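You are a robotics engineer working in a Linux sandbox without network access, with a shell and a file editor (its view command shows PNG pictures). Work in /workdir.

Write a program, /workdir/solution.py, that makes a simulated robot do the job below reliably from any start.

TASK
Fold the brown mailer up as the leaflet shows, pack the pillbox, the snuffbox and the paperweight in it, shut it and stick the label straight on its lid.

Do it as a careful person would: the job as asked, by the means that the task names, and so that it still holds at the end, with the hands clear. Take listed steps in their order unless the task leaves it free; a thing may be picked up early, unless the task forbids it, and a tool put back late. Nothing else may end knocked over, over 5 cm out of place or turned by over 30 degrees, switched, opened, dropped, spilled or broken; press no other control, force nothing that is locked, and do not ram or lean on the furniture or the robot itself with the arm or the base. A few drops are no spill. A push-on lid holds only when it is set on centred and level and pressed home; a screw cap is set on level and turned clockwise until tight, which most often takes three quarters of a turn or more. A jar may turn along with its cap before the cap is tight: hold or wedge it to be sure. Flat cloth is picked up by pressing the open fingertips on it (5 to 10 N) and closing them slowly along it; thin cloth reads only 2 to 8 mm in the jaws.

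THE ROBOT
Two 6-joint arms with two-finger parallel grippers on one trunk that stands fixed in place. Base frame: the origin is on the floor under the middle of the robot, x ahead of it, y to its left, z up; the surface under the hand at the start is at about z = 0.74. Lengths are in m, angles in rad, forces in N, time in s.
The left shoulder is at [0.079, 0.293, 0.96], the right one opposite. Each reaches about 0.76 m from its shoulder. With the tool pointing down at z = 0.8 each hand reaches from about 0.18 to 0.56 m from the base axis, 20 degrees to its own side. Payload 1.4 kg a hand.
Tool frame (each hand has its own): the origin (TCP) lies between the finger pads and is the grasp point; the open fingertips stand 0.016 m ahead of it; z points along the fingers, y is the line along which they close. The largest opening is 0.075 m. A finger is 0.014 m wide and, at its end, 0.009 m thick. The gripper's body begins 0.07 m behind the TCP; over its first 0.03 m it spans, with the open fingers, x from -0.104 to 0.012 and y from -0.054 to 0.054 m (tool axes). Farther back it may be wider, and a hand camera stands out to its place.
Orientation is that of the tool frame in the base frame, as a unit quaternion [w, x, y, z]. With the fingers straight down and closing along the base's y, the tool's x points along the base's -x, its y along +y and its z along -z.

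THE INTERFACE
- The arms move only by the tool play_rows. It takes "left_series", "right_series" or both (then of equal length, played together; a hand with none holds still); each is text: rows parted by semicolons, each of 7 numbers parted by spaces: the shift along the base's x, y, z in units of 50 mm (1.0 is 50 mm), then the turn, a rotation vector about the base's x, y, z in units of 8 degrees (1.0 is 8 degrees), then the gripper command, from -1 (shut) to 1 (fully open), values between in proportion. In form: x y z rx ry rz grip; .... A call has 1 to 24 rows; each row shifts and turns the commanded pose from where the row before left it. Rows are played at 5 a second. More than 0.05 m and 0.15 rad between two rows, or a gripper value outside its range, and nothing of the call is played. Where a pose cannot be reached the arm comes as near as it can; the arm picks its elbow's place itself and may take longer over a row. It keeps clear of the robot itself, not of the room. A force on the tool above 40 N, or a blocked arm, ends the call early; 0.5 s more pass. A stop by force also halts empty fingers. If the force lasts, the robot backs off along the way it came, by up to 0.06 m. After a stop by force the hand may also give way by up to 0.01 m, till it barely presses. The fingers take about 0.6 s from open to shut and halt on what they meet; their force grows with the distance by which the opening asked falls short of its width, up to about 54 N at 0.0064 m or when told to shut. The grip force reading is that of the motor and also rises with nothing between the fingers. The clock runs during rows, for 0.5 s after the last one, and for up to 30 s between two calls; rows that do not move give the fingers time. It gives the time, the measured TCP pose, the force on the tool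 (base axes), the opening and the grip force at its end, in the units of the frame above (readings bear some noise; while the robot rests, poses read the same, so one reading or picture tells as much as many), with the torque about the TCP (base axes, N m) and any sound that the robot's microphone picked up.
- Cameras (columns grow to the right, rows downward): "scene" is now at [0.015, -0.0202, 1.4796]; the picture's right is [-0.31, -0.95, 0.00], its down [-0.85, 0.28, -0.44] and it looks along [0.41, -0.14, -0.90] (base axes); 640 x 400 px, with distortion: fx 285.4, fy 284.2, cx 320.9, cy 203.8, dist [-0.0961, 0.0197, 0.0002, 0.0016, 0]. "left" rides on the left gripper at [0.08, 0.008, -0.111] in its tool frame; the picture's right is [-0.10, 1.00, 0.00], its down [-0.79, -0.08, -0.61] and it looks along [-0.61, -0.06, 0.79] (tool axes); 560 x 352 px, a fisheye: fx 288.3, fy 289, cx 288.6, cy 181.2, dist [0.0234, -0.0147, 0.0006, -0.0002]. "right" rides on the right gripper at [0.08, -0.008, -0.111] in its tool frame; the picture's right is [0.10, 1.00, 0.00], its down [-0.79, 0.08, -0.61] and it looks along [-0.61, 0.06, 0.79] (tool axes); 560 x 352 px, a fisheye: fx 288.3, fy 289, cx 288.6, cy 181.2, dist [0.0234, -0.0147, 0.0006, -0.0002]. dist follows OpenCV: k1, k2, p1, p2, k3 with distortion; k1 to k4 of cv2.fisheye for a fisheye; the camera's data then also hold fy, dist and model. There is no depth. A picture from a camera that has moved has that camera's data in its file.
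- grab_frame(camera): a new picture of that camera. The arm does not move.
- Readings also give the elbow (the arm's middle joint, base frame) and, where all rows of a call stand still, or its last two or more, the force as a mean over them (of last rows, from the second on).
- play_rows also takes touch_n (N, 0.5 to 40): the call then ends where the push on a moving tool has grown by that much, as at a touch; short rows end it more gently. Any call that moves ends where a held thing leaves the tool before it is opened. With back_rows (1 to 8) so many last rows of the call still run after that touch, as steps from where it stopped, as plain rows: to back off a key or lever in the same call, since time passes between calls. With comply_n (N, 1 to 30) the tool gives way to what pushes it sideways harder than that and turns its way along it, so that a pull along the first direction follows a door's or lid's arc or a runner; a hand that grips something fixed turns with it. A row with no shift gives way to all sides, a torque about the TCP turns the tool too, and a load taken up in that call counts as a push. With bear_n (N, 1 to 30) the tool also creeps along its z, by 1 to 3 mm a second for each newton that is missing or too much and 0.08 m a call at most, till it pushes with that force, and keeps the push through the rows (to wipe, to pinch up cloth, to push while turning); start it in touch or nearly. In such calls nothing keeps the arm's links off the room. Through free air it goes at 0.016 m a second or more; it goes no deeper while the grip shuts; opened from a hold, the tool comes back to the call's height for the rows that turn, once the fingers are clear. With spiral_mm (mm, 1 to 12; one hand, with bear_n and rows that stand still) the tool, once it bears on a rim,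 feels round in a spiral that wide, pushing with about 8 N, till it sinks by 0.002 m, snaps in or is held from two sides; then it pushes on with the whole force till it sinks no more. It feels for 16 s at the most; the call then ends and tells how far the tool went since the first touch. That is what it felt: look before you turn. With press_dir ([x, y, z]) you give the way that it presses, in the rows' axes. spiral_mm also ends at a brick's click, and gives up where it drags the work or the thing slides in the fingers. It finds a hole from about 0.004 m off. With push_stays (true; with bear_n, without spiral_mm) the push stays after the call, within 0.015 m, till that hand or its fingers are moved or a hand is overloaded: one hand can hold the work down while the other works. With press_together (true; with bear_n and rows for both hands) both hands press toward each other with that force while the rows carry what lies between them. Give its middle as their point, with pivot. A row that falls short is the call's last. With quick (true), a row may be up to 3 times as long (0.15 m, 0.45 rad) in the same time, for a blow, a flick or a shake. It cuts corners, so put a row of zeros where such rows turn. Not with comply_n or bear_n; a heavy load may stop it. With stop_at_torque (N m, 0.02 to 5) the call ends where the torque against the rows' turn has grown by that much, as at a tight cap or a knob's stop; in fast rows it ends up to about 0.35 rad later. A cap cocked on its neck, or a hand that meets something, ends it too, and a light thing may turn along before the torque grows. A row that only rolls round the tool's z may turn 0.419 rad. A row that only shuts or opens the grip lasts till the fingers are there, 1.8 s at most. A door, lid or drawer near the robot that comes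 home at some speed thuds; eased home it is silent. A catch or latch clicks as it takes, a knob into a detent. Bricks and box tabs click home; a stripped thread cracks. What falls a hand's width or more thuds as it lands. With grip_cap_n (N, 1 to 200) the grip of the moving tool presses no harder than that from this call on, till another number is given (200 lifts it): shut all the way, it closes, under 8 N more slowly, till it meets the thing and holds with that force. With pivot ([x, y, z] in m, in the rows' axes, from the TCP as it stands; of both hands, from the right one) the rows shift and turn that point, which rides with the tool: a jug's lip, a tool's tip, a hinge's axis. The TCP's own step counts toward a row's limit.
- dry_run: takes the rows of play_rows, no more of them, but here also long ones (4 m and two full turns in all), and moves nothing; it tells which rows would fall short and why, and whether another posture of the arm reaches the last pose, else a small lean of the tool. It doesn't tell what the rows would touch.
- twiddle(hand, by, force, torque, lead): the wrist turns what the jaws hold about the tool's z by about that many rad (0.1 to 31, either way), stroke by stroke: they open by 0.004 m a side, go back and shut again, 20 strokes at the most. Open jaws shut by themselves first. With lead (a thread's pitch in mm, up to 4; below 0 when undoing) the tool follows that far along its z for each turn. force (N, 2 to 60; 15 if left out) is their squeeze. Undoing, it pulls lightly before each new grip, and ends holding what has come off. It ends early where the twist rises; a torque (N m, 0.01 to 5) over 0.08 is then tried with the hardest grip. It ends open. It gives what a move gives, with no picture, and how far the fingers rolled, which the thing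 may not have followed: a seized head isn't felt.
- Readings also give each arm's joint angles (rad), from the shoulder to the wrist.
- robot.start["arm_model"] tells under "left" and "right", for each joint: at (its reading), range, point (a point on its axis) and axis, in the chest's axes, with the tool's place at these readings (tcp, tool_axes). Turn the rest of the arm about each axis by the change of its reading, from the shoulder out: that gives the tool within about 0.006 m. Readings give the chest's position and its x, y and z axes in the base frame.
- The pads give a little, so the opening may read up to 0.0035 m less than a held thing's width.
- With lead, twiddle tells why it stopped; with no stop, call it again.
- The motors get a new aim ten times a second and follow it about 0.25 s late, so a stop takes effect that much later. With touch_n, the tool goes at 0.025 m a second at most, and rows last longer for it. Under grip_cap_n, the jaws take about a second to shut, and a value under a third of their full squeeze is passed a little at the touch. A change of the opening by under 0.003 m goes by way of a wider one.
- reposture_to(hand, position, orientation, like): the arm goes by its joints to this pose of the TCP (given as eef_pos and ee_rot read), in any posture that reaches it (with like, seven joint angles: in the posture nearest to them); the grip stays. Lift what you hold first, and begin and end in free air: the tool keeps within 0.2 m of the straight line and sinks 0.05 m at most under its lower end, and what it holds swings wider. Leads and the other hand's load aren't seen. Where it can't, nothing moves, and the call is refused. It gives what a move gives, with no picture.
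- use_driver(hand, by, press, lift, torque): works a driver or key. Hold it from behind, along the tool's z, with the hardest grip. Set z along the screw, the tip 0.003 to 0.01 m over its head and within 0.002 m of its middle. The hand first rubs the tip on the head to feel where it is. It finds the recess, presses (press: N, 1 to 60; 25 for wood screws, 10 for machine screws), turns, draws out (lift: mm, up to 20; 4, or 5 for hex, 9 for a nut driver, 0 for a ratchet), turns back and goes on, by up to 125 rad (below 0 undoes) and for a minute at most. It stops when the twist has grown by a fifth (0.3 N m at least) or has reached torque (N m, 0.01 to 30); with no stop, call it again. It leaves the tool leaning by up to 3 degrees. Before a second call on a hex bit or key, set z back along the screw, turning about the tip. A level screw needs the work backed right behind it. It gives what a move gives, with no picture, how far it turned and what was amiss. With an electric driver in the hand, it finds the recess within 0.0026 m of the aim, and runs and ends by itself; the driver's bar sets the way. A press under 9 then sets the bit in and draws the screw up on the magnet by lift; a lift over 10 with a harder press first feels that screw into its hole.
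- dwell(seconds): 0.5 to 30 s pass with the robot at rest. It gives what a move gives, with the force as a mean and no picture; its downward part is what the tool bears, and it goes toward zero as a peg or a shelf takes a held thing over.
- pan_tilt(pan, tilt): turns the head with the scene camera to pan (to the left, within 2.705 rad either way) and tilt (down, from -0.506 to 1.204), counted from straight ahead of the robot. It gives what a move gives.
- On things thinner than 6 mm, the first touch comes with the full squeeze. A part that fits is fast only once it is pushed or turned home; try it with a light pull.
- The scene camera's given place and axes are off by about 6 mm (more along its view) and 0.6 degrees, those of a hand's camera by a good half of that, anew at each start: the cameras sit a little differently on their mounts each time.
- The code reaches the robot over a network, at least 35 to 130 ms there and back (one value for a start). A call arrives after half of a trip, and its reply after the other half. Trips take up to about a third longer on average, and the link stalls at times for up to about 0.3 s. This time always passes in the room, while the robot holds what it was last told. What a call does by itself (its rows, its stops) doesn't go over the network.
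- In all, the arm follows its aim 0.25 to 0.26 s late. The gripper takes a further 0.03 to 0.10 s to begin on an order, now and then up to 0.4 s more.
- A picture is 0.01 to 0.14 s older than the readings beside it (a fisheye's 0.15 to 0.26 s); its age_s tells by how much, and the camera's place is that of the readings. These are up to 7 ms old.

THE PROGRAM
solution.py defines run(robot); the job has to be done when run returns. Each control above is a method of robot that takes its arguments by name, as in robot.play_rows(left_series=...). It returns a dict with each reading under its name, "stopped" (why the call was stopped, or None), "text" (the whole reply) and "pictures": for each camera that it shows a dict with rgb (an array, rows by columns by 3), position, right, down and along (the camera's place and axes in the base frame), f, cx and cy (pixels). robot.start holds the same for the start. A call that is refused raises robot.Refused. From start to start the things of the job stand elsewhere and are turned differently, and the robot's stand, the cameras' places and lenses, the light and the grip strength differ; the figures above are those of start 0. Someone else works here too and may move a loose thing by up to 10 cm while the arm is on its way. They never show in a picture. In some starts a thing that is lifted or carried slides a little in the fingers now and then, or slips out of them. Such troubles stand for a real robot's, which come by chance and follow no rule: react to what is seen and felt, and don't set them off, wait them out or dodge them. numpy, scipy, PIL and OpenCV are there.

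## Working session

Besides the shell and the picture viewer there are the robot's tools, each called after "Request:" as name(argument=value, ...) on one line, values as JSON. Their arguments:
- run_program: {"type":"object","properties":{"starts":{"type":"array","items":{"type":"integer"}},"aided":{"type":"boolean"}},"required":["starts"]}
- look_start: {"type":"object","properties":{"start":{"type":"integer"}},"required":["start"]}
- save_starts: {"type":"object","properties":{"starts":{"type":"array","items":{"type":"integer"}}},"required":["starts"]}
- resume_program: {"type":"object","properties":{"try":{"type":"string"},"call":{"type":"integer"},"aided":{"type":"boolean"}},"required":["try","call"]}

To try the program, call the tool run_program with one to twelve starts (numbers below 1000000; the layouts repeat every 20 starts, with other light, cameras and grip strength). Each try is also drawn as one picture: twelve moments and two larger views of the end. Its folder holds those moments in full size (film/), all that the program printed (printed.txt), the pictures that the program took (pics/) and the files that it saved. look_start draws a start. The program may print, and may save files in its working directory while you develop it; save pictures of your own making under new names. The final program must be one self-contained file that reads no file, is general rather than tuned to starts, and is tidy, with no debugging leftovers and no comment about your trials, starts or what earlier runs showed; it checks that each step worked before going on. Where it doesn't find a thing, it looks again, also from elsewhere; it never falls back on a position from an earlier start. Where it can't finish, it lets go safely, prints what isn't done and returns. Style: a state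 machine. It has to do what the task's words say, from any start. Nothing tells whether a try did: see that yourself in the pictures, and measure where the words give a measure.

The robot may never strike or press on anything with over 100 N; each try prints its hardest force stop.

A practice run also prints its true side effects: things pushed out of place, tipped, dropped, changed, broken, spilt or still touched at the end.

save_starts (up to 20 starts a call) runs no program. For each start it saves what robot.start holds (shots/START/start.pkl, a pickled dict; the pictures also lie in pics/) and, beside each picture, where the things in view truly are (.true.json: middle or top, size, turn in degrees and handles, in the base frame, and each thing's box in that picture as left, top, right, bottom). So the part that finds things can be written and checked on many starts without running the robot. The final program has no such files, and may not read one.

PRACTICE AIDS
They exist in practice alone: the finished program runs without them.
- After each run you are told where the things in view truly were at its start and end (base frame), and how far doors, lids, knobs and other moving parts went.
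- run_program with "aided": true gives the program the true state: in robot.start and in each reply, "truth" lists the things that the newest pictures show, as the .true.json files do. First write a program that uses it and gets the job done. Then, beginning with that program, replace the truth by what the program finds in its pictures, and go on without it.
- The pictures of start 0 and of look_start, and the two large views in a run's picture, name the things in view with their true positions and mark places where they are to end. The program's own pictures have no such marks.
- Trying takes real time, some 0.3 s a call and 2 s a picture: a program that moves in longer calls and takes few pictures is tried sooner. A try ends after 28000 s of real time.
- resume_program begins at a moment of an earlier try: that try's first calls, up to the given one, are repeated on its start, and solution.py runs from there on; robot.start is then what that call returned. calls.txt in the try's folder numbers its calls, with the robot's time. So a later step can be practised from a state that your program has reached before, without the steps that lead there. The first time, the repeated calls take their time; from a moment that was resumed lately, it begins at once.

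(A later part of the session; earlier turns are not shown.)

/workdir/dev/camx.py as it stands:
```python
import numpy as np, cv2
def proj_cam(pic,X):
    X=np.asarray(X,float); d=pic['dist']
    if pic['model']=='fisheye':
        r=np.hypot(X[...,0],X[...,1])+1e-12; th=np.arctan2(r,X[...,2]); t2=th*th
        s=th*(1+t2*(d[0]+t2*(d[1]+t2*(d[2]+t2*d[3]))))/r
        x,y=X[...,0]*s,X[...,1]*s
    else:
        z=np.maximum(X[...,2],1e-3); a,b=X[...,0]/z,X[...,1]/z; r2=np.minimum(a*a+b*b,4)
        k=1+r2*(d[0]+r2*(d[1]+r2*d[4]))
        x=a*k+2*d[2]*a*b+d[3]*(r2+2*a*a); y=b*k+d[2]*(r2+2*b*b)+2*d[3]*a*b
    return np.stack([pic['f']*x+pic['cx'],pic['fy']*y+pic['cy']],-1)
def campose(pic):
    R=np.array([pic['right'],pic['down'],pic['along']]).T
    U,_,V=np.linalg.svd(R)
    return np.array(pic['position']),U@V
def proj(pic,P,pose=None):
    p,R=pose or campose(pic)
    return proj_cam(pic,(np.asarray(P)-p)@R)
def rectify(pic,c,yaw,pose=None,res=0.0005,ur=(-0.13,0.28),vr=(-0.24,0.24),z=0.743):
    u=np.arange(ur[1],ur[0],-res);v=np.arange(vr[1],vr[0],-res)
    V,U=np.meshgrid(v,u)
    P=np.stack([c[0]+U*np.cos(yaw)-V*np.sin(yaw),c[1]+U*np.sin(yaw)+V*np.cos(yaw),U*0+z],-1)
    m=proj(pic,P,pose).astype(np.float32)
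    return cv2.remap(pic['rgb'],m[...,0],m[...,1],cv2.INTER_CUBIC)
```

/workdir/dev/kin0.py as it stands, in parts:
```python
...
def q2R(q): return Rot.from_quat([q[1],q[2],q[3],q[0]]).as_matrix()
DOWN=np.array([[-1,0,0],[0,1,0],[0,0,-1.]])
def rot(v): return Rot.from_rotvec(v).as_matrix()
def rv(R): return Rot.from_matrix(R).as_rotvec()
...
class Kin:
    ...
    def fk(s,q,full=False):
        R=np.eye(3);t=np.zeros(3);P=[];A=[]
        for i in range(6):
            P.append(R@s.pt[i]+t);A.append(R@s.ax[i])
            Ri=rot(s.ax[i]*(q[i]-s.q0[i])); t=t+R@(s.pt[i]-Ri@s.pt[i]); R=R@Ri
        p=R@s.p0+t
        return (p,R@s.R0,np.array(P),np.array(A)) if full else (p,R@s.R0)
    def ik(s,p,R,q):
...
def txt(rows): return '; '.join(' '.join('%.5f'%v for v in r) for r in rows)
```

View /workdir/v/a.png

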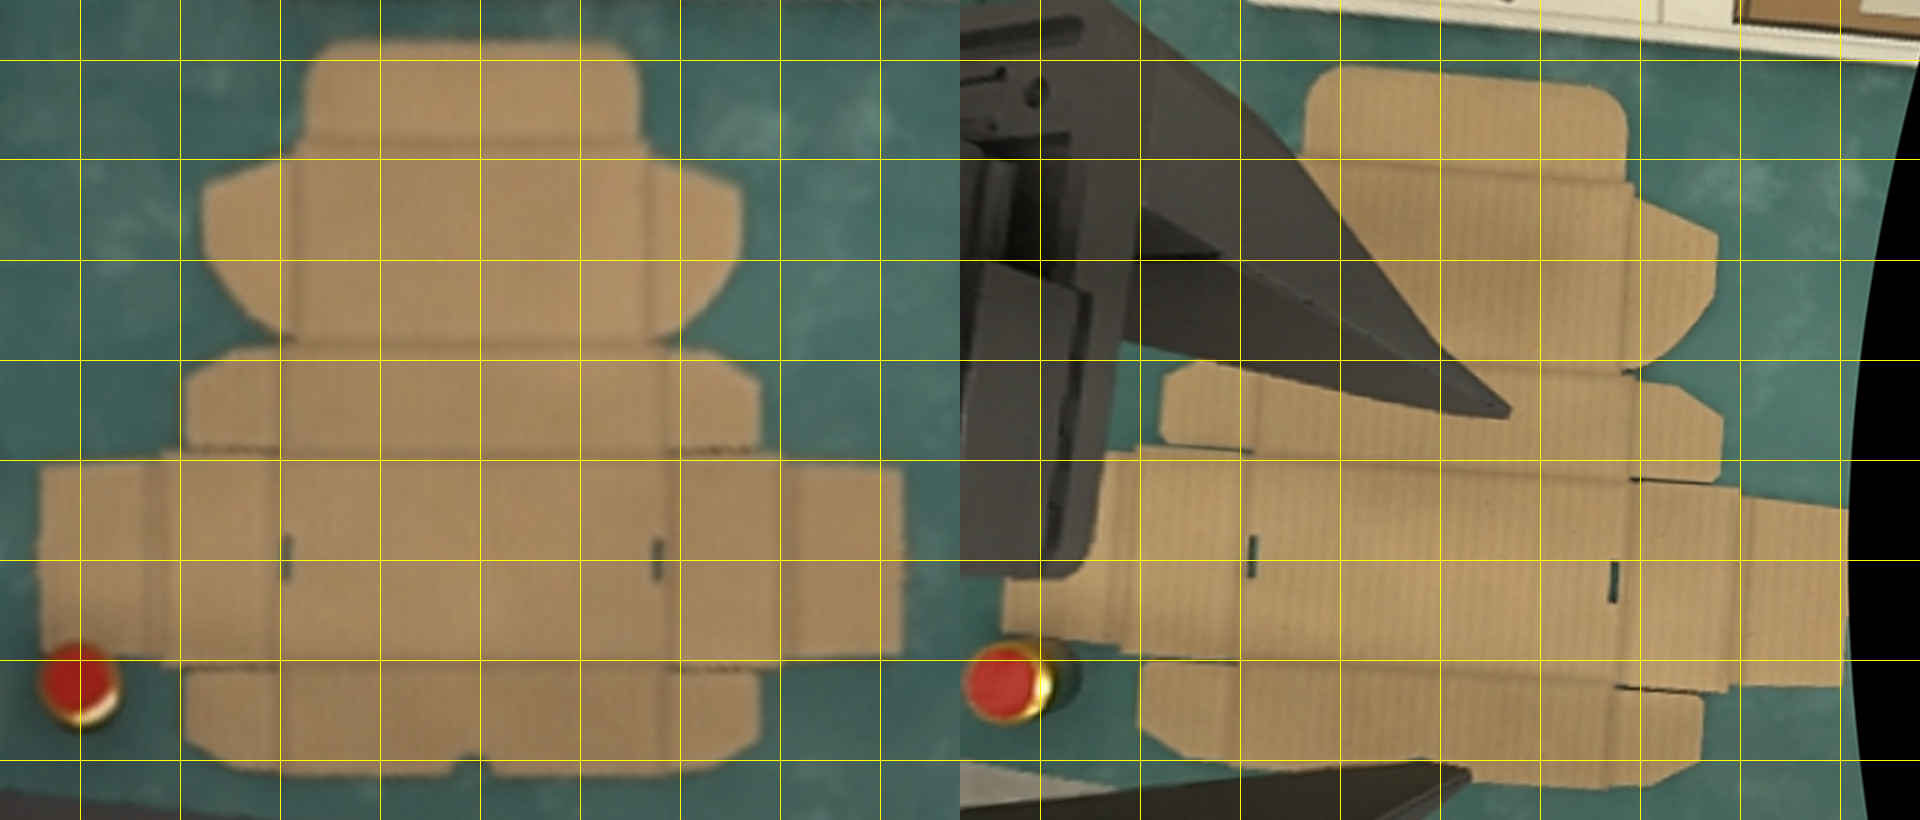

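```bash
cd /workdir; cat > dev/fit0.py <<'EOF'
import sys; sys.path.insert(0,'/workdir/dev')
from camx import *
from kin0 import *
from scipy.optimize import least_squares
from scipy.ndimage import map_coordinates
from PIL import Image
HALF=[[(260,0),(260,62)],[(260,64),(254,78),(240,84),(212,84)],[(202,92),(186,135),(153,135),(130,121),(113,98)],
 [(106,100),(106,120),(90,144),(56,144)],[(49,160),(45,216),(13,216)],[(-13,216),(-45,216),(-49,160)],[(-56,144),(-90,144),(-106,120),(-106,100)],[(-108,94),(-108,13)]]
def samples(half,step=4.):
    P=[];N=[];I=[]
    for ci,c in enumerate(half):
        c=np.array(c,float)
        for si,(a,b) in enumerate(zip(c[:-1],c[1:])):
            L=np.linalg.norm(b-a);n=max(1,int(L/step));t=(b-a)/L
            for s in (np.arange(n)+.5)/n:
                for sg in(1,-1):
                    p=a+s*(b-a);P.append([p[0],sg*p[1]]);N.append([t[1],-sg*t[0]]);I.append((ci,si))
    return np.array(P)/1000,np.array(N),I
def feat(rgb):
    f=rgb.astype(np.float32)+4
    s=f.sum(2)
    return (f[...,0]-f[...,1]),(f[...,0]-f[...,1])/s,(f[...,1]-f[...,2])/s
def edges(pic,F,pose,P,N,rng,th=0.0025):
    p,R=pose
    facing=((p[:2]-P)*N).sum(1)>0
    X=np.c_[P,np.where(facing,0,th)]
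    a=proj(pic,X,pose);T=np.c_[-N[:,1],N[:,0],0*N[:,0]]
    t=proj(pic,X+T*1e-3,pose)-a;t/=np.linalg.norm(t,axis=1)[:,None]
    n=np.c_[t[:,1],-t[:,0]];n*=np.sign(((proj(pic,X+np.c_[N,0*N[:,0]]*1e-3,pose)-a)*n).sum(1))[:,None]
    s=np.arange(-rng-4,rng+4.1,0.5)
    S=a[:,None]+s[None,:,None]*n[:,None]
    H,W=F[0].shape
    d=map_coordinates(F[0],[S[...,1],S[...,0]],order=1,cval=np.nan)
    c=map_coordinates(F[1],[S[...,1],S[...,0]],order=1,cval=np.nan)
    out=[]
    for i in range(len(P)):
        ok=(c[i,:-12]>0.045)&(c[i,:-12]<0.16)&(c[i,12:]<-0.06)
        if not ok.any(): continue
        ks=np.nonzero(ok)[0]; g=d[i,ks+4]-d[i,ks+8]
        k=ks[np.argmax(g-0.3*np.abs(s[ks+6]))]
        lo=max(k-1,0);seg=d[i,k:k+13]
        w=(seg-seg[-1])/(seg[0]-seg[-1])
        e=s[k]+0.5*(w.sum()-0.5)
        out.append((i,a[i]+e*n[i],n[i],X[i]))
    return [np.array(x) for x in zip(*out)]
def fitpose(pic,pose0,P,N,rngs=(30,20,10,5,3,3)):
    F=feat(pic['rgb']);x=np.zeros(6)
    mk=lambda x:(pose0[0]+x[:3],rot(x[3:])@pose0[1])
    for rng in rngs:
        E=edges(pic,F,mk(x),P,N,rng)
        if not E or len(E[0])<30: return None
        i,q,n,X=E
        f=lambda x:np.r_[((proj(pic,X,mk(x))-q)*n).sum(1),x[:3]/0.02*rng/10,x[3:]/0.06*rng/10]
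        r=least_squares(f,x,loss='cauchy',f_scale=rng/6);x=r.x
    res=f(x)[:-6]
    return mk(x),res,E
def boxpose(pic,c,yaw):
    p,R=campose(pic);B=rot([0,0,yaw])
    return B.T@(p-np.r_[c,0.74]),B.T@R
if __name__=='__main__':
    import pickle
    L=pickle.load(open('runs/003_start0/log.pkl','rb'))['log']
    P,N,I=samples(HALF)
    ims=[]
    for l in L[1:]:
        p0=boxpose(l['pic'],(0.33,-0.073),np.radians(7))
        r=fitpose(l['pic'],p0,P,N)
        if r is None: print('fail');continue
        pose,res,E=r
        print(l['h'][0],len(res),np.round(np.median(np.abs(res)),2),np.round((pose[0]-p0[0])*1000),np.round(np.degrees(rv(pose[1]@p0[1].T)),1))
        if np.median(np.abs(res))<0.6 and len(res)>100:
            im=rectify(l['pic'],(0,0),0,pose,res=0.0004,z=0.0025).astype(np.float32)
            s=im.sum(2)+12;c=(im[...,0]-im[...,1])/s
            bad=((np.abs(c)<0.03)&(s<330)&(np.abs(im[...,1]-im[...,2])<12))|(s<20)
            bad=cv2.morphologyEx(bad.astype(np.uint8),cv2.MORPH_OPEN,np.ones((9,9)));bad=cv2.dilate(bad,np.ones((15,15)))>0
            im[bad]=np.nan;ims.append(im.astype(np.float16))
    M=np.zeros(ims[0].shape,np.float32)
    for r0 in range(0,M.shape[0],100): M[r0:r0+100]=np.nanmedian(np.array([i[r0:r0+100] for i in ims],np.float32),0)
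    Image.fromarray(np.nan_to_num(M).astype(np.uint8)).save('v/mosaic.png')
EOF
python3 dev/fit0.py 2>&1 | head -70
```

```text
r 200 0.13 [ 5. -8. 11.] [-2.  -1.8  3.4]
r 225 0.24 [ 7.  4. 16.] [-1.6 -1.   3.9]
r 255 0.16 [ -2. -12.   4.] [-2.6 -1.7  3. ]
r 197 0.21 [-11.   8.   5.] [-3.  -1.7  3. ]
r 165 0.21 [-10.   4.   2.] [-3.2 -1.3  2.5]
r 222 0.18 [ 9. -7. 13.] [-1.8 -1.5  3.6]
r 196 0.22 [ -3. -12.   6.] [-2.7 -2.   2.9]
r 209 0.25 [-9. 11.  6.] [-2.1 -1.7  3.9]
r 274 0.22 [ 8. -8. 14.] [-2.7 -1.1  3. ]
r 195 0.2 [-1. -3.  9.] [-2.1 -0.9  3.4]
r 256 0.18 [ 6. -3. 16.] [-2.6 -0.8  3. ]
r 178 0.13 [-10.   5.   4.] [-3.  -2.2  2.8]
r 208 0.16 [ 1. -5. 13.] [-2.6 -0.6  3.1]
r 196 0.22 [-7.  9.  7.] [-2.8 -1.6  3.1]
r 178 0.31 [-9.  3.  4.] [-2.  -1.   3.8]
r 169 0.2 [-8.  9.  5.] [-1.6 -1.1  4.2]
r 153 0.13 [ 3. -1. 14.] [-2.7 -1.3  3.1]
r 211 0.22 [-13.  -1.   3.] [-2.2 -1.8  4. ]
r 227 0.28 [16. -0. 11.] [-1.  -1.2  4.2]
r 196 0.19 [-5. -7.  7.] [-2.8 -1.4  3. ]
r 225 0.15 [-14.  -2.  -1.] [-2.9 -2.3  2.9]
r 223 0.2 [-12.   6.   2.] [-2.1 -1.3  3.9]
r 188 0.27 [-9.  8.  5.] [-1.8 -1.2  4.2]
r 217 0.28 [-9.  7.  4.] [-2.  -1.3  3.8]
r 229 0.23 [-13.   3.   2.] [-2.3 -1.6  3.7]
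r 193 0.34 [-9.  6.  5.] [-1.9 -1.2  4.1]
l 205 0.2 [ 25.  15. -16.] [6.7 3.9 2.1]
l 205 0.17 [21.  8. -3.] [6.6 3.  2.4]
l 171 0.3 [ 24.  11. -11.] [5.3 5.5 2.1]
l 211 0.25 [28. -2.  2.] [4.3 6.9 1.8]
l 235 0.2 [ 7. 12. -6.] [3.7 6.4 2.7]
l 187 0.31 [23.  9. -2.] [5.2 4.  2.4]
l 101 0.47 [ 16. -20. -56.] [ 3.8 -3.8  2. ]
l 221 0.21 [15.  7. -2.] [5.6 4.3 2.3]
l 172 0.23 [ 24.   6. -16.] [4.8 6.8 1.9]
l 159 0.18 [ 27.  18. -10.] [6.7 3.  2. ]
l 147 0.15 [26.  9. -7.] [6.7 2.4 2.1]
l 204 0.11 [29.  9. -4.] [6.9 0.8 2.1]
l 149 0.19 [23. 15. -4.] [5.4 3.9 1.6]
l 177 0.18 [17.  9. -2.] [4.5 5.7 2.1]
l 218 0.19 [26. 11. -2.] [6.4 2.2 2.3]
l 175 0.13 [10.  2.  4.] [3.9 5.6 2.4]
l 68 0.47 [-21. -69. -63.] [ 7.8 -6.9  6.4]
l 163 0.21 [26.  4. -7.] [4.2 6.8 1.9]
l 253 0.16 [ 18.  10. -11.] [5.3 4.6 1.5]
l 211 0.16 [14.  4.  4.] [3.7 6.3 2.2]
l 251 0.24 [16.  8. -8.] [5.1 4.9 2.3]
l 176 0.16 [ 27.   4. -17.] [6.9 5.6 1.6]
l 149 0.2 [ 26.   7. -17.] [4.7 7.1 1.8]
l 266 0.23 [19.  1.  1.] [4.2 6.3 2.3]
l 203 0.21 [18. 10. -3.] [5.5 4.9 2.1]
l 252 0.2 [17.  0.  5.] [3.9 6.  2.3]
```

View /workdir/v/mosaic.png

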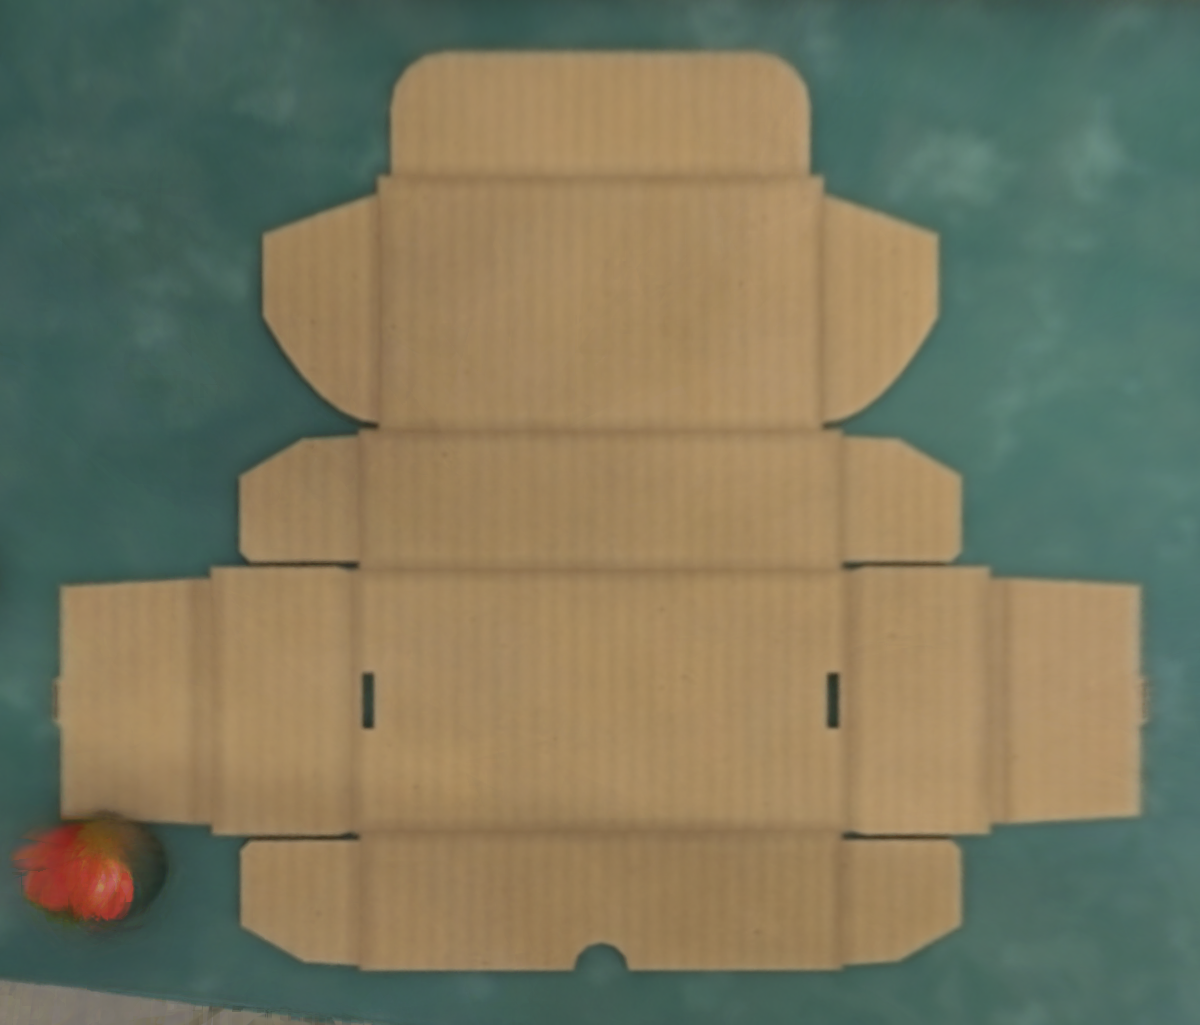

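```bash
cd /workdir; cat > dev/truthgeo.py <<'EOF'
import json,numpy as np,collections
D=collections.defaultdict(list)
for i in range(20):
    T={}
    for c in ['scene','right','left']:
        for t in json.load(open(f'shots/{i}/pics/000_{c}.true.json'))['things']: T[t['name']]=t
    c=np.array(T['brown mailer']['centre'][:2])
    a=np.array(T['brown mailer right inner wall']['centre'][:2])-c if 'brown mailer right inner wall' in T else c-np.array(T['brown mailer left inner wall']['centre'][:2])
    v=-a/np.linalg.norm(a);u=np.array([v[1],-v[0]])
    for n,t in T.items():
        if 'pivot' in t:
            for k in('pivot','centre'):
                d=np.array(t[k][:2])-c
                D[n.replace('brown mailer ','').replace('left ','').replace('right ',''),k].append([d@u,abs(d@v),t[k][2]-0.74])
for k in sorted(D): print(k,len(D[k]),np.round(np.mean(D[k],0)*1000,1))
EOF
python3 dev/truthgeo.py
cat > dev/fit1.py <<'EOF'
from fit0 import *
import pickle
HALF=[[(259.6,0),(259.6,62)],[(238,83.6),(213,83.6)],[(200.5,92),(186,135),(154,135),(134,122)],
 [(105.5,100),(104.5,120),(90,144),(59,144)],[(48.7,160),(46,216),(13,216)],[(-13,216),(-46,216),(-48.7,160)],[(-59,144),(-90,144),(-104.5,120),(-105.5,100)],[(-108,94),(-108,13)]]
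P,N,I=samples(HALF)
out={}
for run,c,yaw in(('003_start0',(0.33,-0.073),7),('003_start7',(0.30,-0.03),-4)):
    D=pickle.load(open(f'runs/{run}/log.pkl','rb'))
    o=[]
    for l in D['log'][1:]:
        p0=boxpose(l['pic'],c,np.radians(yaw))
        r=fitpose(l['pic'],p0,P,N)
        if r is None: continue
        pose,res,E=r
        if np.median(np.abs(res))<0.4 and len(res)>110:
            k=np.abs(res)<1.0
            o.append(dict(h=l['h'],r=l['r'],pic={a:b for a,b in l['pic'].items() if a!='rgb'},pose=pose,E=[e[k] for e in E]))
    print(len(o))
    out[run]=dict(o=o,c=c,yaw=yaw,start=D['start'])
    for h in('left','right'):
        K=Kin(D['start']['arm_model'][h])
        e=[];m=[]
        for l in o:
            if l['h']!=h: continue
            p,R=K.fk(np.array(l['r'][h+'_joint angles'])[J])
            e.append(np.r_[(p-l['r'][h+'_eef_pos'])*1000,np.degrees(rv(R@q2R(l['r'][h+'_ee_rot']).T))])
            cp,cR=campose(l['pic']);R=q2R(l['r'][h+'_ee_rot'])
            m.append(np.r_[R.T@(cp-l['r'][h+'_eef_pos'])*1000,np.degrees(rv(R.T@cR))])
        print(h,np.round(np.std(e,0),2),np.round(np.mean(m,0),2),np.round(np.std(m,0),2))
pickle.dump(out,open('dev/cal.pkl','wb'))
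EOF
python3 dev/fit1.py
```

```text
48
left [0.34 0.27 0.29 0.05 0.06 0.06] [  80.85    8.39 -111.44  -28.43  -31.36   91.82] [0.52 0.44 0.2  0.07 0.04 0.04]
right [0.32 0.25 0.28 0.07 0.08 0.06] [  80.73   -7.87 -110.58  -30.54  -27.73   81.13] [0.41 0.72 0.24 0.06 0.05 0.04]
48
left [0.26 0.24 0.3  0.08 0.06 0.05] [  79.93    8.26 -111.15  -28.4   -31.4    91.71] [0.49 0.61 0.34 0.09 0.08 0.06]
right [0.3  0.2  0.2  0.05 0.07 0.07] [  80.26   -7.58 -110.38  -30.53  -27.7    81.06] [0.69 0.39 0.21 0.08 0.1  0.05]Traceback (most recent call last):
  File "/workdir/dev/truthgeo.py", line 8, in <module>
    a=np.array(T['brown mailer right inner wall']['centre'][:2])-c if 'brown mailer right inner wall' in T else c-np.array(T['brown mailer left inner wall']['centre'][:2])
                                                                                                                           ~^^^^^^^^^^^^^^^^^^^^^^^^^^^^^^^^
KeyError: 'brown mailer left inner wall'
```

```bash
cd /workdir; sed -i "s/^    a=np.array(T\['brown mailer right inner wall'\]/    if 'brown mailer right inner wall' not in T: continue\n&/" dev/truthgeo.py; python3 dev/truthgeo.py
cat > dev/fit2.py <<'EOF'
from fit0 import *
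import pickle,sys
np.set_printoptions(linewidth=200,suppress=True,precision=2)
out=pickle.load(open('dev/cal.pkl','rb'))
MOUNT={'left':(np.array([0.08,0.008,-0.111]),rot(np.radians([-28.42,-31.38,91.77]))),'right':(np.array([0.08,-0.008,-0.111]),rot(np.radians([-30.53,-27.71,81.1])))}
def gtorque(K,q):
    p,R,P,A=K.fk(q,True)
    com=[(P[1]+P[2])/2,(P[2]+P[3])/2,(P[3]+P[4])/2,(P[4]+P[5])/2,p+R@[-0.04,0,-0.11]]
    m=[1.3,1.0,0.5,0.4,0.7]
    t=np.zeros(6)
    for j in range(1,6):
        for k in range(j-1,5): t[j]+=A[j]@np.cross(com[k]-P[j],[0,0,-9.81*m[k]])
    return t
for run,D in out.items():
  for h in('right','left'):
    K=Kin(D['start']['arm_model'][h]);O=[l for l in D['o'] if l['h']==h]
    for l in O:
        cp,cR=campose(l['pic']);R=cR@MOUNT[h][1].T;p=cp-R@MOUNT[h][0]
        lim=K.lim.copy();K.lim=lim+[-1,1]
        l['q'],_=K.ik(p,R,np.array(l['r'][h+'_joint angles'])[J]);K.lim=lim
        l['tau']=gtorque(K,l['q'])
    def cam(x,l,mode):
        dq=x[:6].copy()
        if mode>=1: dq=dq+x[16:22]*l['tau']
        if mode>=2: dq=dq+x[22:28]*np.tanh(l['tau']/0.05)
        p,R=K.fk(l['q']+dq)
        cp=p+R@(MOUNT[h][0]+x[6:9]);cR=R@rot(x[9:12])@MOUNT[h][1]
        B=rot([0,0,np.radians(D['yaw'])+x[14]])
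        return B.T@(cp-np.r_[np.array(D['c'])+x[12:14],0.74]),B.T@cR
    for mode in(0,1,2):
        sig=np.r_[[0.06]*6,[0.003]*3,[0.006]*3,0.0003,0.0003,0.005,0.01,[0.02]*6,[0.02]*6]
        def f(x):
            r=[x/sig*3]
            for l in O:
                i,q,n,X=l['E'];r.append(((proj(l['pic'],X[::3]*(1+x[15]),cam(x,l,mode))-q[::3])*n[::3]).sum(1))
            return np.concatenate(r)
        r=least_squares(f,np.zeros(28),x_scale=sig);x=r.x
        e=[]
        for l in O:
            p,R=cam(x,l,mode);p1,R1=l['pose'];p1=p1*(1+x[15])
            t=MOUNT[h][1].T@(np.array([0,0,0.016])-MOUNT[h][0])
            e.append(np.r_[(p1+R1@t-p-R@t)*1000,np.degrees(rv(R1@R.T))])
        print(run,h,mode,'rms px',np.std(r.fun[28:]).round(2),'tip err',np.std(e,0))
        print('    off',np.degrees(x[:6]),'mount',x[6:9]*1000,np.degrees(x[9:12]),'scale',round(x[15]*100,2))
        if mode: print('    flex',np.degrees(x[16:22]),'play',np.degrees(x[22:28]))
EOF
python3 dev/fit2.py
```

```text
('back ear', 'centre') 21 [ 77.6 117.3   1. ]
('back ear', 'pivot') 21 [79.9 94.9  1. ]
('back wall', 'centre') 10 [79.3  0.3  1. ]
('back wall', 'pivot') 10 [51.5  0.1  1. ]
('front ear', 'centre') 17 [-77.7 117.5   1. ]
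('front ear', 'pivot') 17 [-79.7  94.9   1. ]
('front wall', 'centre') 10 [-78.7   0.3   1. ]
('front wall', 'pivot') 10 [-51.5   0.2   1. ]
('inner wall', 'centre') 24 [  0. 187.   1.]
('inner wall', 'pivot') 24 [  0.  160.1   1. ]
('lid', 'centre') 4 [156.2   0.3   1. ]
('lid', 'pivot') 4 [106.1   0.3   1. ]
('lid wing', 'centre') 10 [157.  106.8   1. ]
('lid wing', 'pivot') 10 [154.9  87.    1. ]
('outer wall', 'centre') 21 [1.000e-01 1.261e+02 1.000e+00]
('outer wall', 'pivot') 21 [-0.  98.4  1. ]
('tuck flap', 'centre') 2 [230.2   0.3   1. ]
('tuck flap', 'pivot') 2 [2.061e+02 2.000e-01 1.000e+00]
('wall top', 'centre') 23 [1.000e-01 1.569e+02 1.000e+00]
('wall top', 'pivot') 23 [  0.  153.3   1. ]
003_start0 right 0 rms px 1.05 tip err [1.01 1.13 1.07 0.25 0.21 0.16]
    off [ 0.61 -0.83  1.11 -0.92  2.22 -2.66] mount [ 3.52 -0.96 -7.09] [-0.02  0.07 -0.01] scale -0.55
003_start0 right 1 rms px 0.77 tip err [0.92 0.97 0.72 0.18 0.2  0.16]
    off [ 0.53 -0.41  0.57  0.28  2.12 -2.72] mount [ 5.44 -0.76 -4.22] [-0.02 -0.16 -0.02] scale -0.22
    flex [-0.    0.01 -0.21  1.21 -0.11  0.11] play [0. 0. 0. 0. 0. 0.]
003_start0 right 2 rms px 0.74 tip err [0.88 0.95 0.7  0.18 0.18 0.16]
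    off [ 0.58 -0.14  0.51  0.29  2.16 -2.84] mount [ 5.65 -0.86 -4.33] [-0.05 -0.22 -0.01] scale -0.29
    flex [-0.   -0.01 -0.23  0.91 -1.    0.02] play [-0.   -0.02  0.06  0.11  0.12  0.29]
003_start0 left 0 rms px 1.64 tip err [2.14 1.68 1.74 0.39 0.55 0.21]
    off [-3.75  1.64 -0.76  5.78 -1.45  1.1 ] mount [-6.02 -3.17  6.32] [-1.03 -0.2   0.07] scale 0.94
003_start0 left 1 rms px 1.25 tip err [1.81 1.7  1.62 0.49 0.46 0.17]
    off [-3.58  4.3  -2.35  6.84 -1.41  0.86] mount [-5.37 -1.82  7.37] [-0.9  -0.28  0.03] scale 0.65
    flex [ 0.   -0.14 -0.13  0.97 -0.12 -0.06] play [0. 0. 0. 0. 0. 0.]
003_start0 left 2 rms px 1.24 tip err [1.78 1.69 1.68 0.5  0.45 0.17]
    off [-3.54  3.87 -2.25  7.83 -1.38  0.86] mount [-5.57 -1.7   7.46] [-0.87 -0.28  0.03] scale 0.55
    flex [-0.   -0.14 -0.1   1.04  0.15 -0.01] play [-0.    0.43 -0.25 -1.05 -0.07 -0.09]
003_start7 right 0 rms px 1.64 tip err [1.86 1.81 1.53 0.43 0.41 0.21]
    off [-1.89 -0.83  1.31  1.94  1.16 -1.05] mount [ 1.64  1.78 -2.53] [ 0.45  0.17 -0.06] scale 0.53
003_start7 right 1 rms px 1.13 tip err [1.7  1.18 1.56 0.36 0.43 0.19]
    off [-1.89  1.22 -0.37  3.58  1.25 -1.39] mount [ 5.12  1.31 -2.16] [ 0.29 -0.04 -0.06] scale 1.28
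    flex [ 0.   -0.06 -0.23  1.27 -1.42  0.05] play [0. 0. 0. 0. 0. 0.]
003_start7 right 2 rms px 1.09 tip err [1.63 1.17 1.46 0.38 0.4  0.19]
    off [-1.86  1.18 -0.45  3.59  1.19 -1.55] mount [ 4.53  1.26 -1.06] [ 0.32 -0.04 -0.06] scale 0.93
    flex [-0.   -0.08 -0.21  1.06 -3.22  0.  ] play [-0.    0.13 -0.05  0.06  0.34  0.05]
003_start7 left 0 rms px 1.32 tip err [1.3  1.67 1.47 0.34 0.31 0.22]
    off [ 1.19 -0.19  1.17 -3.65  0.46  0.42] mount [-1.62 -2.07  3.98] [-0.46 -0.8   0.05] scale -0.81
003_start7 left 1 rms px 1.0 tip err [1.21 1.7  1.33 0.38 0.33 0.19]
    off [ 1.17 -2.95  1.82 -4.59  0.47  0.36] mount [-3.4  -2.82  6.59] [-0.53 -0.63  0.07] scale -1.39
    flex [-0.    0.15  0.22  0.14  1.2   0.22] play [0. 0. 0. 0. 0. 0.]
003_start7 left 2 rms px 0.99 tip err [1.24 1.74 1.32 0.4  0.34 0.14]
    off [ 1.18 -2.5   1.56 -4.51  0.48  0.37] mount [-3.15 -2.72  6.6 ] [-0.51 -0.67  0.07] scale -1.42
    flex [0.   0.14 0.21 0.08 1.17 0.03] play [ 0.   -0.28  0.17  0.03 -0.01  0.62]
```

```bash
cd /workdir; cat > dev/fit3.py <<'EOF'
from fit0 import *
import pickle,sys
np.set_printoptions(linewidth=200,suppress=True,precision=2)
exec(open('dev/fit2.py').read().split('for run,D in')[0].split("pickle,sys")[1])
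for run,D in out.items():
  LOG=pickle.load(open(f'runs/{run}/log.pkl','rb'))['log'][1:]
  for h in('right','left'):
    K=Kin(D['start']['arm_model'][h]);O=[l for l in D['o'] if l['h']==h]
    seq=[l for l in LOG if l['h']==h]
    for l in O:
        cp,cR=campose(l['pic']);R=cR@MOUNT[h][1].T;p=cp-R@MOUNT[h][0]
        lim=K.lim.copy();K.lim=lim+[-1,1]
        l['q'],_=K.ik(p,R,np.array(l['r'][h+'_joint angles'])[J]);K.lim=lim
        l['tau']=gtorque(K,l['q'])
        k=[i for i,s in enumerate(seq) if s['r']['clock']==l['r']['clock']][0]
        prev=np.array(seq[k-1]['r'][h+'_joint angles'])[J] if k else K.q0
        l['dir']=np.tanh((l['q']-prev)/0.02)
        i,q,n,X=l['E'];p1,R1=l['pose']
        g=lambda x:((proj(l['pic'],X,(p1+x[:3],rot(x[3:])@R1))-q)*n).sum(1)
        r=least_squares(g,np.zeros(6));l['pose']=(p1+r.x[:3],rot(r.x[3:])@R1)
        Hs=r.jac.T@r.jac/(0.25**2*10);C=np.linalg.inv(Hs)+np.diag([1e-4**2]*3+[3e-4**2]*3)
        l['W']=np.linalg.cholesky(np.linalg.inv(C)).T
    qm=np.mean([l['q'] for l in O],0)
    def cam(x,l,mode):
        dq=x[:6].copy()
        if 'f' in mode: dq=dq+x[16:22]*l['tau']
        if 'd' in mode: dq=dq+x[22:28]*l['dir']
        if 'g' in mode: dq=dq+x[28:34]*(l['q']-qm)
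        if 'q' in mode: dq=dq+x[34:40]*(l['q']-qm)**2
        if 'k' in mode:
            pt,ax=K.pt,K.ax;K.pt=pt+x[40:58].reshape(6,3);a=ax+x[58:76].reshape(6,3);K.ax=a/np.linalg.norm(a,axis=1)[:,None]
        p,R=K.fk(l['q']+dq)
        if 'k' in mode: K.pt,K.ax=pt,ax
        cp=p+R@(MOUNT[h][0]+x[6:9]);cR=R@rot(x[9:12])@MOUNT[h][1]
        B=rot([0,0,np.radians(D['yaw'])+x[14]])
        return B.T@(cp-np.r_[np.array(D['c'])+x[12:14],0.74+x[76]]),B.T@cR
    for mode in sys.argv[1:]:
        sig=np.r_[[0.06]*6,[0.004]*3,[0.006]*3,0.0003,0.0003,0.005,0.003,[0.02]*6,[0.02]*6,[0.05]*6,[0.05]*6,[0.003]*18,[0.01]*18,0.0002]
        if 'b' in mode: sig[12:15]=0.02;sig[76]=0.02
        def f(x):
            r=[x/sig]
            for l in O:
                p,R=cam(x,l,mode);p1,R1=l['pose']
                r.append(l['W']@np.r_[p-p1*(1+x[15]),rv(R@R1.T)])
            return np.concatenate(r)
        r=least_squares(f,np.zeros(77),x_scale=sig,max_nfev=6);x=r.x
        e=[]
        for l in O:
            p,R=cam(x,l,mode);p1,R1=l['pose'];p1=p1*(1+x[15])
            t=MOUNT[h][1].T@(np.array([0,0,0.016])-MOUNT[h][0])
            e.append(np.r_[(p1+R1@t-p-R@t)*1000,np.degrees(rv(R1@R.T))])
        print(run,h,mode,'chi',np.std(r.fun[77:]).round(2),'tip err',np.std(e,0))
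        if mode==sys.argv[-1]:
          print('    off',np.degrees(x[:6]),'mount',x[6:9]*1000,np.degrees(x[9:12]),'scale',round(x[15]*100,2))
          print('    flex',np.degrees(x[16:22]),'dir',np.degrees(x[22:28]),'\n    gain%',x[28:34]*100,'quad',x[34:40]*100)
EOF
python3 dev/fit3.py f fd fg fk fb fgq fdgq
```

```text
003_start0 right f chi 3.29 tip err [0.77 0.85 0.69 0.18 0.14 0.16]
003_start0 right fd chi 2.48 tip err [0.73 0.64 0.58 0.18 0.13 0.11]
003_start0 right fg chi 2.88 tip err [0.75 0.81 0.73 0.17 0.13 0.13]
003_start0 right fk chi 2.09 tip err [0.49 0.78 0.39 0.14 0.11 0.13]
003_start0 right fb chi 3.22 tip err [0.67 0.8  0.77 0.18 0.12 0.15]
003_start0 right fgq chi 2.67 tip err [0.69 0.83 0.76 0.18 0.14 0.13]
003_start0 right fdgq chi 1.96 tip err [0.59 0.64 0.62 0.17 0.13 0.1 ]
    off [ 0.63 -0.75  0.43  0.36  2.19 -2.79] mount [ 6.93 -1.53 -8.22] [-0.08 -0.09 -0.01] scale 0.76
    flex [-0.    0.11 -0.27  1.35  3.88  0.55] dir [-0.14 -0.07  0.02  0.01 -0.06 -0.04] 
    gain% [0.16 0.53 1.93 2.22 3.32 0.  ] quad [-0.5   0.07 -0.39 -0.41 -0.    0.04]
003_start0 left f chi 5.03 tip err [1.28 0.98 1.52 0.28 0.29 0.16]
003_start0 left fd chi 4.43 tip err [1.13 0.79 1.46 0.27 0.25 0.14]
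003_start0 left fg chi 4.93 tip err [1.15 0.94 1.59 0.27 0.3  0.17]
003_start0 left fk chi 2.49 tip err [0.62 0.76 0.57 0.12 0.11 0.15]
003_start0 left fb chi 4.71 tip err [1.01 0.99 1.56 0.23 0.25 0.16]
003_start0 left fgq chi 4.81 tip err [1.16 0.96 1.53 0.27 0.29 0.17]
003_start0 left fdgq chi 4.18 tip err [0.98 0.76 1.46 0.25 0.24 0.14]
    off [-3.58 -3.97 -2.49  7.55 -0.9   1.14] mount [-3.84 -0.42  8.62] [-0.63 -0.63 -0.01] scale 1.18
    flex [-0.    0.63 -0.11  1.3  -3.08  0.5 ] dir [-0.1  -0.09  0.02 -0.09  0.02  0.  ] 
    gain% [ 0.54 -5.22  2.66  2.04 -3.36 -0.1 ] quad [-0.25  3.17 -0.21  0.02 -0.55  0.15]
003_start7 right f chi 4.22 tip err [1.18 0.95 1.22 0.3  0.28 0.18]
003_start7 right fd chi 3.6 tip err [1.07 0.92 1.19 0.31 0.25 0.14]
003_start7 right fg chi 3.45 tip err [1.04 1.2  1.32 0.3  0.25 0.15]
003_start7 right fk chi 2.16 tip err [0.58 1.01 0.72 0.24 0.16 0.14]
003_start7 right fb chi 4.02 tip err [0.95 1.03 1.16 0.32 0.22 0.19]
003_start7 right fgq chi 3.23 tip err [0.92 1.19 1.3  0.31 0.24 0.14]
003_start7 right fdgq chi 2.82 tip err [0.81 1.12 1.3  0.3  0.23 0.12]
    off [-1.76 -0.99  0.23  3.58  1.1  -1.52] mount [ 6.12  0.35 -4.2 ] [ 0.27 -0.03 -0.03] scale 1.96
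    flex [-0.    0.25 -0.36  1.64  5.21 -0.78] dir [-0.08 -0.08 -0.   -0.   -0.01 -0.05] 
    gain% [-0.17 -0.97  3.21  3.9   4.84 -0.11] quad [-0.39  0.64 -0.74 -0.41 -0.15 -0.08]
003_start7 left f chi 4.32 tip err [0.98 1.17 1.31 0.24 0.28 0.17]
003_start7 left fd chi 3.83 tip err [0.83 1.18 1.22 0.27 0.28 0.14]
003_start7 left fg chi 4.23 tip err [0.91 1.22 1.28 0.27 0.3  0.19]
003_start7 left fk chi 2.06 tip err [0.52 0.78 0.4  0.13 0.15 0.12]
003_start7 left fb chi 4.22 tip err [0.78 1.06 1.29 0.2  0.25 0.16]
003_start7 left fgq chi 4.06 tip err [0.87 1.22 1.25 0.27 0.28 0.19]
003_start7 left fdgq chi 3.57 tip err [0.71 1.13 1.13 0.26 0.24 0.15]
    off [ 1.49  0.88  0.66 -4.59  0.85  0.12] mount [-4.1  -2.95  7.36] [-0.53 -0.6   0.04] scale -1.77
    flex [ 0.   -0.21  0.37 -0.04 -1.22  1.55] dir [-0.13  0.07 -0.01 -0.04 -0.    0.12] 
    gain% [ 0.72  1.43 -1.62 -1.29 -1.25 -0.08] quad [-0.24 -2.58  0.93 -1.15 -0.27  0.05]
```

```bash
cd /workdir
cat dev/kin0.py > solution.py; cat >> solution.py <<'EOF'
def run(robot):
    s=robot.start
    K={h:Kin(s['arm_model'][h]) for h in('left','right')}
    cmd={h:(np.array(s[h+'_eef_pos']),q2R(s[h+'_ee_rot'])) for h in K}
    Q={h:K[h].q0 for h in K}
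    log=[]
    G={'left':1,'right':1}
    def go(h,p,R):
        q1,e=K[h].ik(np.array(p),R,Q[h])
        if e>1e-4: print('ik',h,p,e,q1);return
        n=int(np.ceil(np.abs(q1-Q[h]).max()/0.06))+1
        rows=[];pp,RR=cmd[h]
        for t in np.linspace(0,1,n+1)[1:]:
            p1,R1=K[h].fk(Q[h]+t*(q1-Q[h]))
            rows.append(list((p1-pp)/0.05)+list(np.degrees(rv(R1@RR.T))/8)+[G[h]]);pp,RR=p1,R1
        for i in range(0,len(rows),24):
            r=robot.play_rows(**{h+'_series':txt(rows[i:i+24])})
            if r['stopped'] or 'short' in r['text']: print(r['stopped'],[l for l in r['text'].split('\n') if 'short' in l])
        cmd[h]=(np.array(p),R);Q[h]=q1
    def snap(h):
        r=robot.play_rows(**{h+'_series':';'.join(['0 0 0 0 0 0 %f'%G[h]]*3)})
        f=robot.grab_frame(camera=h)
        log.append(dict(h=h,r={k:v for k,v in r.items() if k not in('pictures','truth')},pic=f['pictures'][h]))
    E=lambda *a:Rot.from_euler('ZYX',a,degrees=True).as_matrix()@DOWN
    G['left']=-1
    go('left',[0.40,0.05,0.90],E(0,0,0))
    go('right',[0.40,-0.13,0.86],E(90,-40,0))
    snap('right');snap('left')
    go('left',[0.40,0.05,0.90],E(-90,0,0));snap('right')
    go('left',[0.40,0.05,0.90],E(-45,0,0));snap('right')
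    go('left',[0.40,0.08,0.90],E(60,0,0));snap('right')
    G['left']=1
    go('left',[0.40,0.05,0.90],E(-90,0,0));snap('right')
    go('right',[0.40,-0.25,0.9],E(90,0,0))
    go('left',[0.40,0.05,0.90],E(0,0,0))
    for dy in(0.1,0.15,0.2,0.25):
        print(robot.dry_run(right_series='0 %f 0 0 0 0 1'%(dy/0.05))['text'])
    pickle.dump(dict(log=log,start={k:v for k,v in s.items() if k!='pictures'}),open('log.pkl','wb'))
EOF
```

```text
(no output)
```

Request:
run_program(starts=[0])

```text
start 0: the program ran to its end; ended at 52 s after 29 calls; force stops 0; side effects: none; picture: runs/004_start0/film.png
truly, at the start (base frame, m): brown mailer middle [0.33, -0.073, 0.741], turned -83.0 degrees; pillbox middle [0.241, 0.11, 0.751], turned -53.0 degrees; brown mailer inside top [0.333, -0.073, 0.743], turned -83.0 degrees; snuffbox middle [0.573, 0.23, 0.751], turned 42.0 degrees; paperweight middle [0.346, 0.192, 0.751], turned 153.0 degrees; label middle [0.425, -0.435, 0.815], turned -109.0 degrees; brown mailer right outer wall middle [0.344, -0.198, 0.741], turned to -0.0 degrees (shut 90.0, open 0.0); brown mailer right wall top middle [0.348, -0.229, 0.741], turned to -0.0 degrees (shut 90.0, open 0.0); brown mailer right back ear middle [0.42, -0.181, 0.741], turned to 0.0 degrees (shut 90.0, open 0.0); brown mailer right inner wall middle [0.351, -0.259, 0.741], turned to -0.0 degrees (shut 90.0, open 0.0); brown mailer left inner wall middle [0.308, 0.113, 0.742], turned to 0.0 degrees (shut 90.0, open 0.0); brown mailer right front ear middle [0.266, -0.199, 0.741], turned to -0.0 degrees (shut 90.0, open 0.0); brown mailer left wall top middle [0.311, 0.083, 0.741], turned to -0.0 degrees (shut 90.0, open 0.0); brown mailer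 back wall middle [0.408, -0.064, 0.741], turned to 0.0 degrees (shut 90.0, open 0.0); brown mailer left back ear middle [0.393, 0.052, 0.741], turned to 0.0 degrees (shut 90.0, open 0.0); brown mailer left outer wall middle [0.315, 0.052, 0.741], turned to -0.0 degrees (shut 90.0, open 0.0)
truly, at the end (base frame, m): brown mailer middle [0.33, -0.073, 0.741], turned -83.0 degrees; pillbox middle [0.241, 0.11, 0.751], turned -53.0 degrees; brown mailer inside top [0.333, -0.073, 0.743], turned -83.0 degrees; snuffbox middle [0.573, 0.23, 0.751], turned 42.0 degrees; paperweight middle [0.346, 0.192, 0.751], turned 153.0 degrees; label middle [0.425, -0.435, 0.815], turned -109.0 degrees; brown mailer left back ear middle [0.393, 0.052, 0.741], turned to 0.0 degrees (shut 90.0, open 0.0); brown mailer right inner wall middle [0.351, -0.259, 0.741], turned to -0.0 degrees (shut 90.0, open 0.0); brown mailer right wall top middle [0.348, -0.229, 0.741], turned to -0.0 degrees (shut 90.0, open 0.0); brown mailer right back ear middle [0.42, -0.181, 0.741], turned to 0.0 degrees (shut 90.0, open 0.0); brown mailer left lid wing middle [0.473, 0.051, 0.742], turned to 0.0 degrees (shut 90.0, open 0.0); brown mailer right outer wall middle [0.344, -0.198, 0.741], turned to -0.0 degrees (shut 90.0, open 0.0); brown mailer left outer wall middle [0.315, 0.052, 0.741], turned to -0.0 degrees (shut 90.0, open 0.0); brown mailer left wall top middle [0.311, 0.083, 0.741], turned to -0.0 degrees (shut 90.0, open 0.0); brown mailer left inner wall middle [0.308, 0.113, 0.742], turned to 0.0 degrees (shut 90.0, open 0.0); brown mailer back wall middle [0.408, -0.064, 0.741], turned to 0.0 degrees (shut 90.0, open 0.0)
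truly, parts that move: brown mailer right outer wall turns from 90 (shut) to 0 (open) degrees: -0 at the start, -0 to -0 on the way, -0 at the end; brown mailer right wall top turns from 90 (shut) to 0 (open) degrees: -0 at the start, -0 to -0 on the way, -0 at the end; brown mailer right back ear turns from 90 (shut) to 0 (open) degrees: 0 at the start, 0 to 0 on the way, 0 at the end; brown mailer right inner wall turns from 90 (shut) to 0 (open) degrees: -0 at the start, -0 to -0 on the way, -0 at the end; brown mailer left inner wall turns from 90 (shut) to 0 (open) degrees: 0 at the start, 0 to 0 on the way, 0 at the end; brown mailer right front ear turns from 90 (shut) to 0 (open) degrees: -0 at the start, -0 to -0 on the way, -0 at the end; brown mailer left wall top turns from 90 (shut) to 0 (open) degrees: -0 at the start, -0 to -0 on the way, -0 at the end; brown mailer back wall turns from 90 (shut) to 0 (open) degrees: 0 at the start, 0 to 0 on the way, 0 at the end
every row is in reach
right hand would fall short: row 1 (row 1: the arm would meet the other arm; short by 0.027 m and 0.0 rad; no clear posture reaches the last pose from here; it does with the tool turned by [0.262, 0.0, 0.0] rad about the base axes)
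right hand would fall short: row 1 (row 1: the arm would meet the other arm; short by 0.077 m and 0.0 rad; no clear posture reaches the last pose from here; it does with the tool turned by [0.524, 0.0, 0.0] rad about the base axes)
right hand would fall short: row 1 (row 1: the arm would meet the other arm; short by 0.127 m and 0.0 rad; no clear posture reaches the last pose from here)
```

```bash
cd /workdir; python3 -c "
import pickle,numpy as np
from PIL import Image
L=pickle.load(open('runs/004_start0/log.pkl','rb'))['log']
W=Image.new('RGB',(1680,1584))
for i,l in enumerate(L):
    W.paste(Image.fromarray(l['pic']['rgb']).rotate(180).point(lambda v:255*(v/255)**0.7).resize((840,528),Image.LANCZOS),((i%2)*840,(i//2)*528))
W.save('v/a.png')
"
```

```text
(no output)
```

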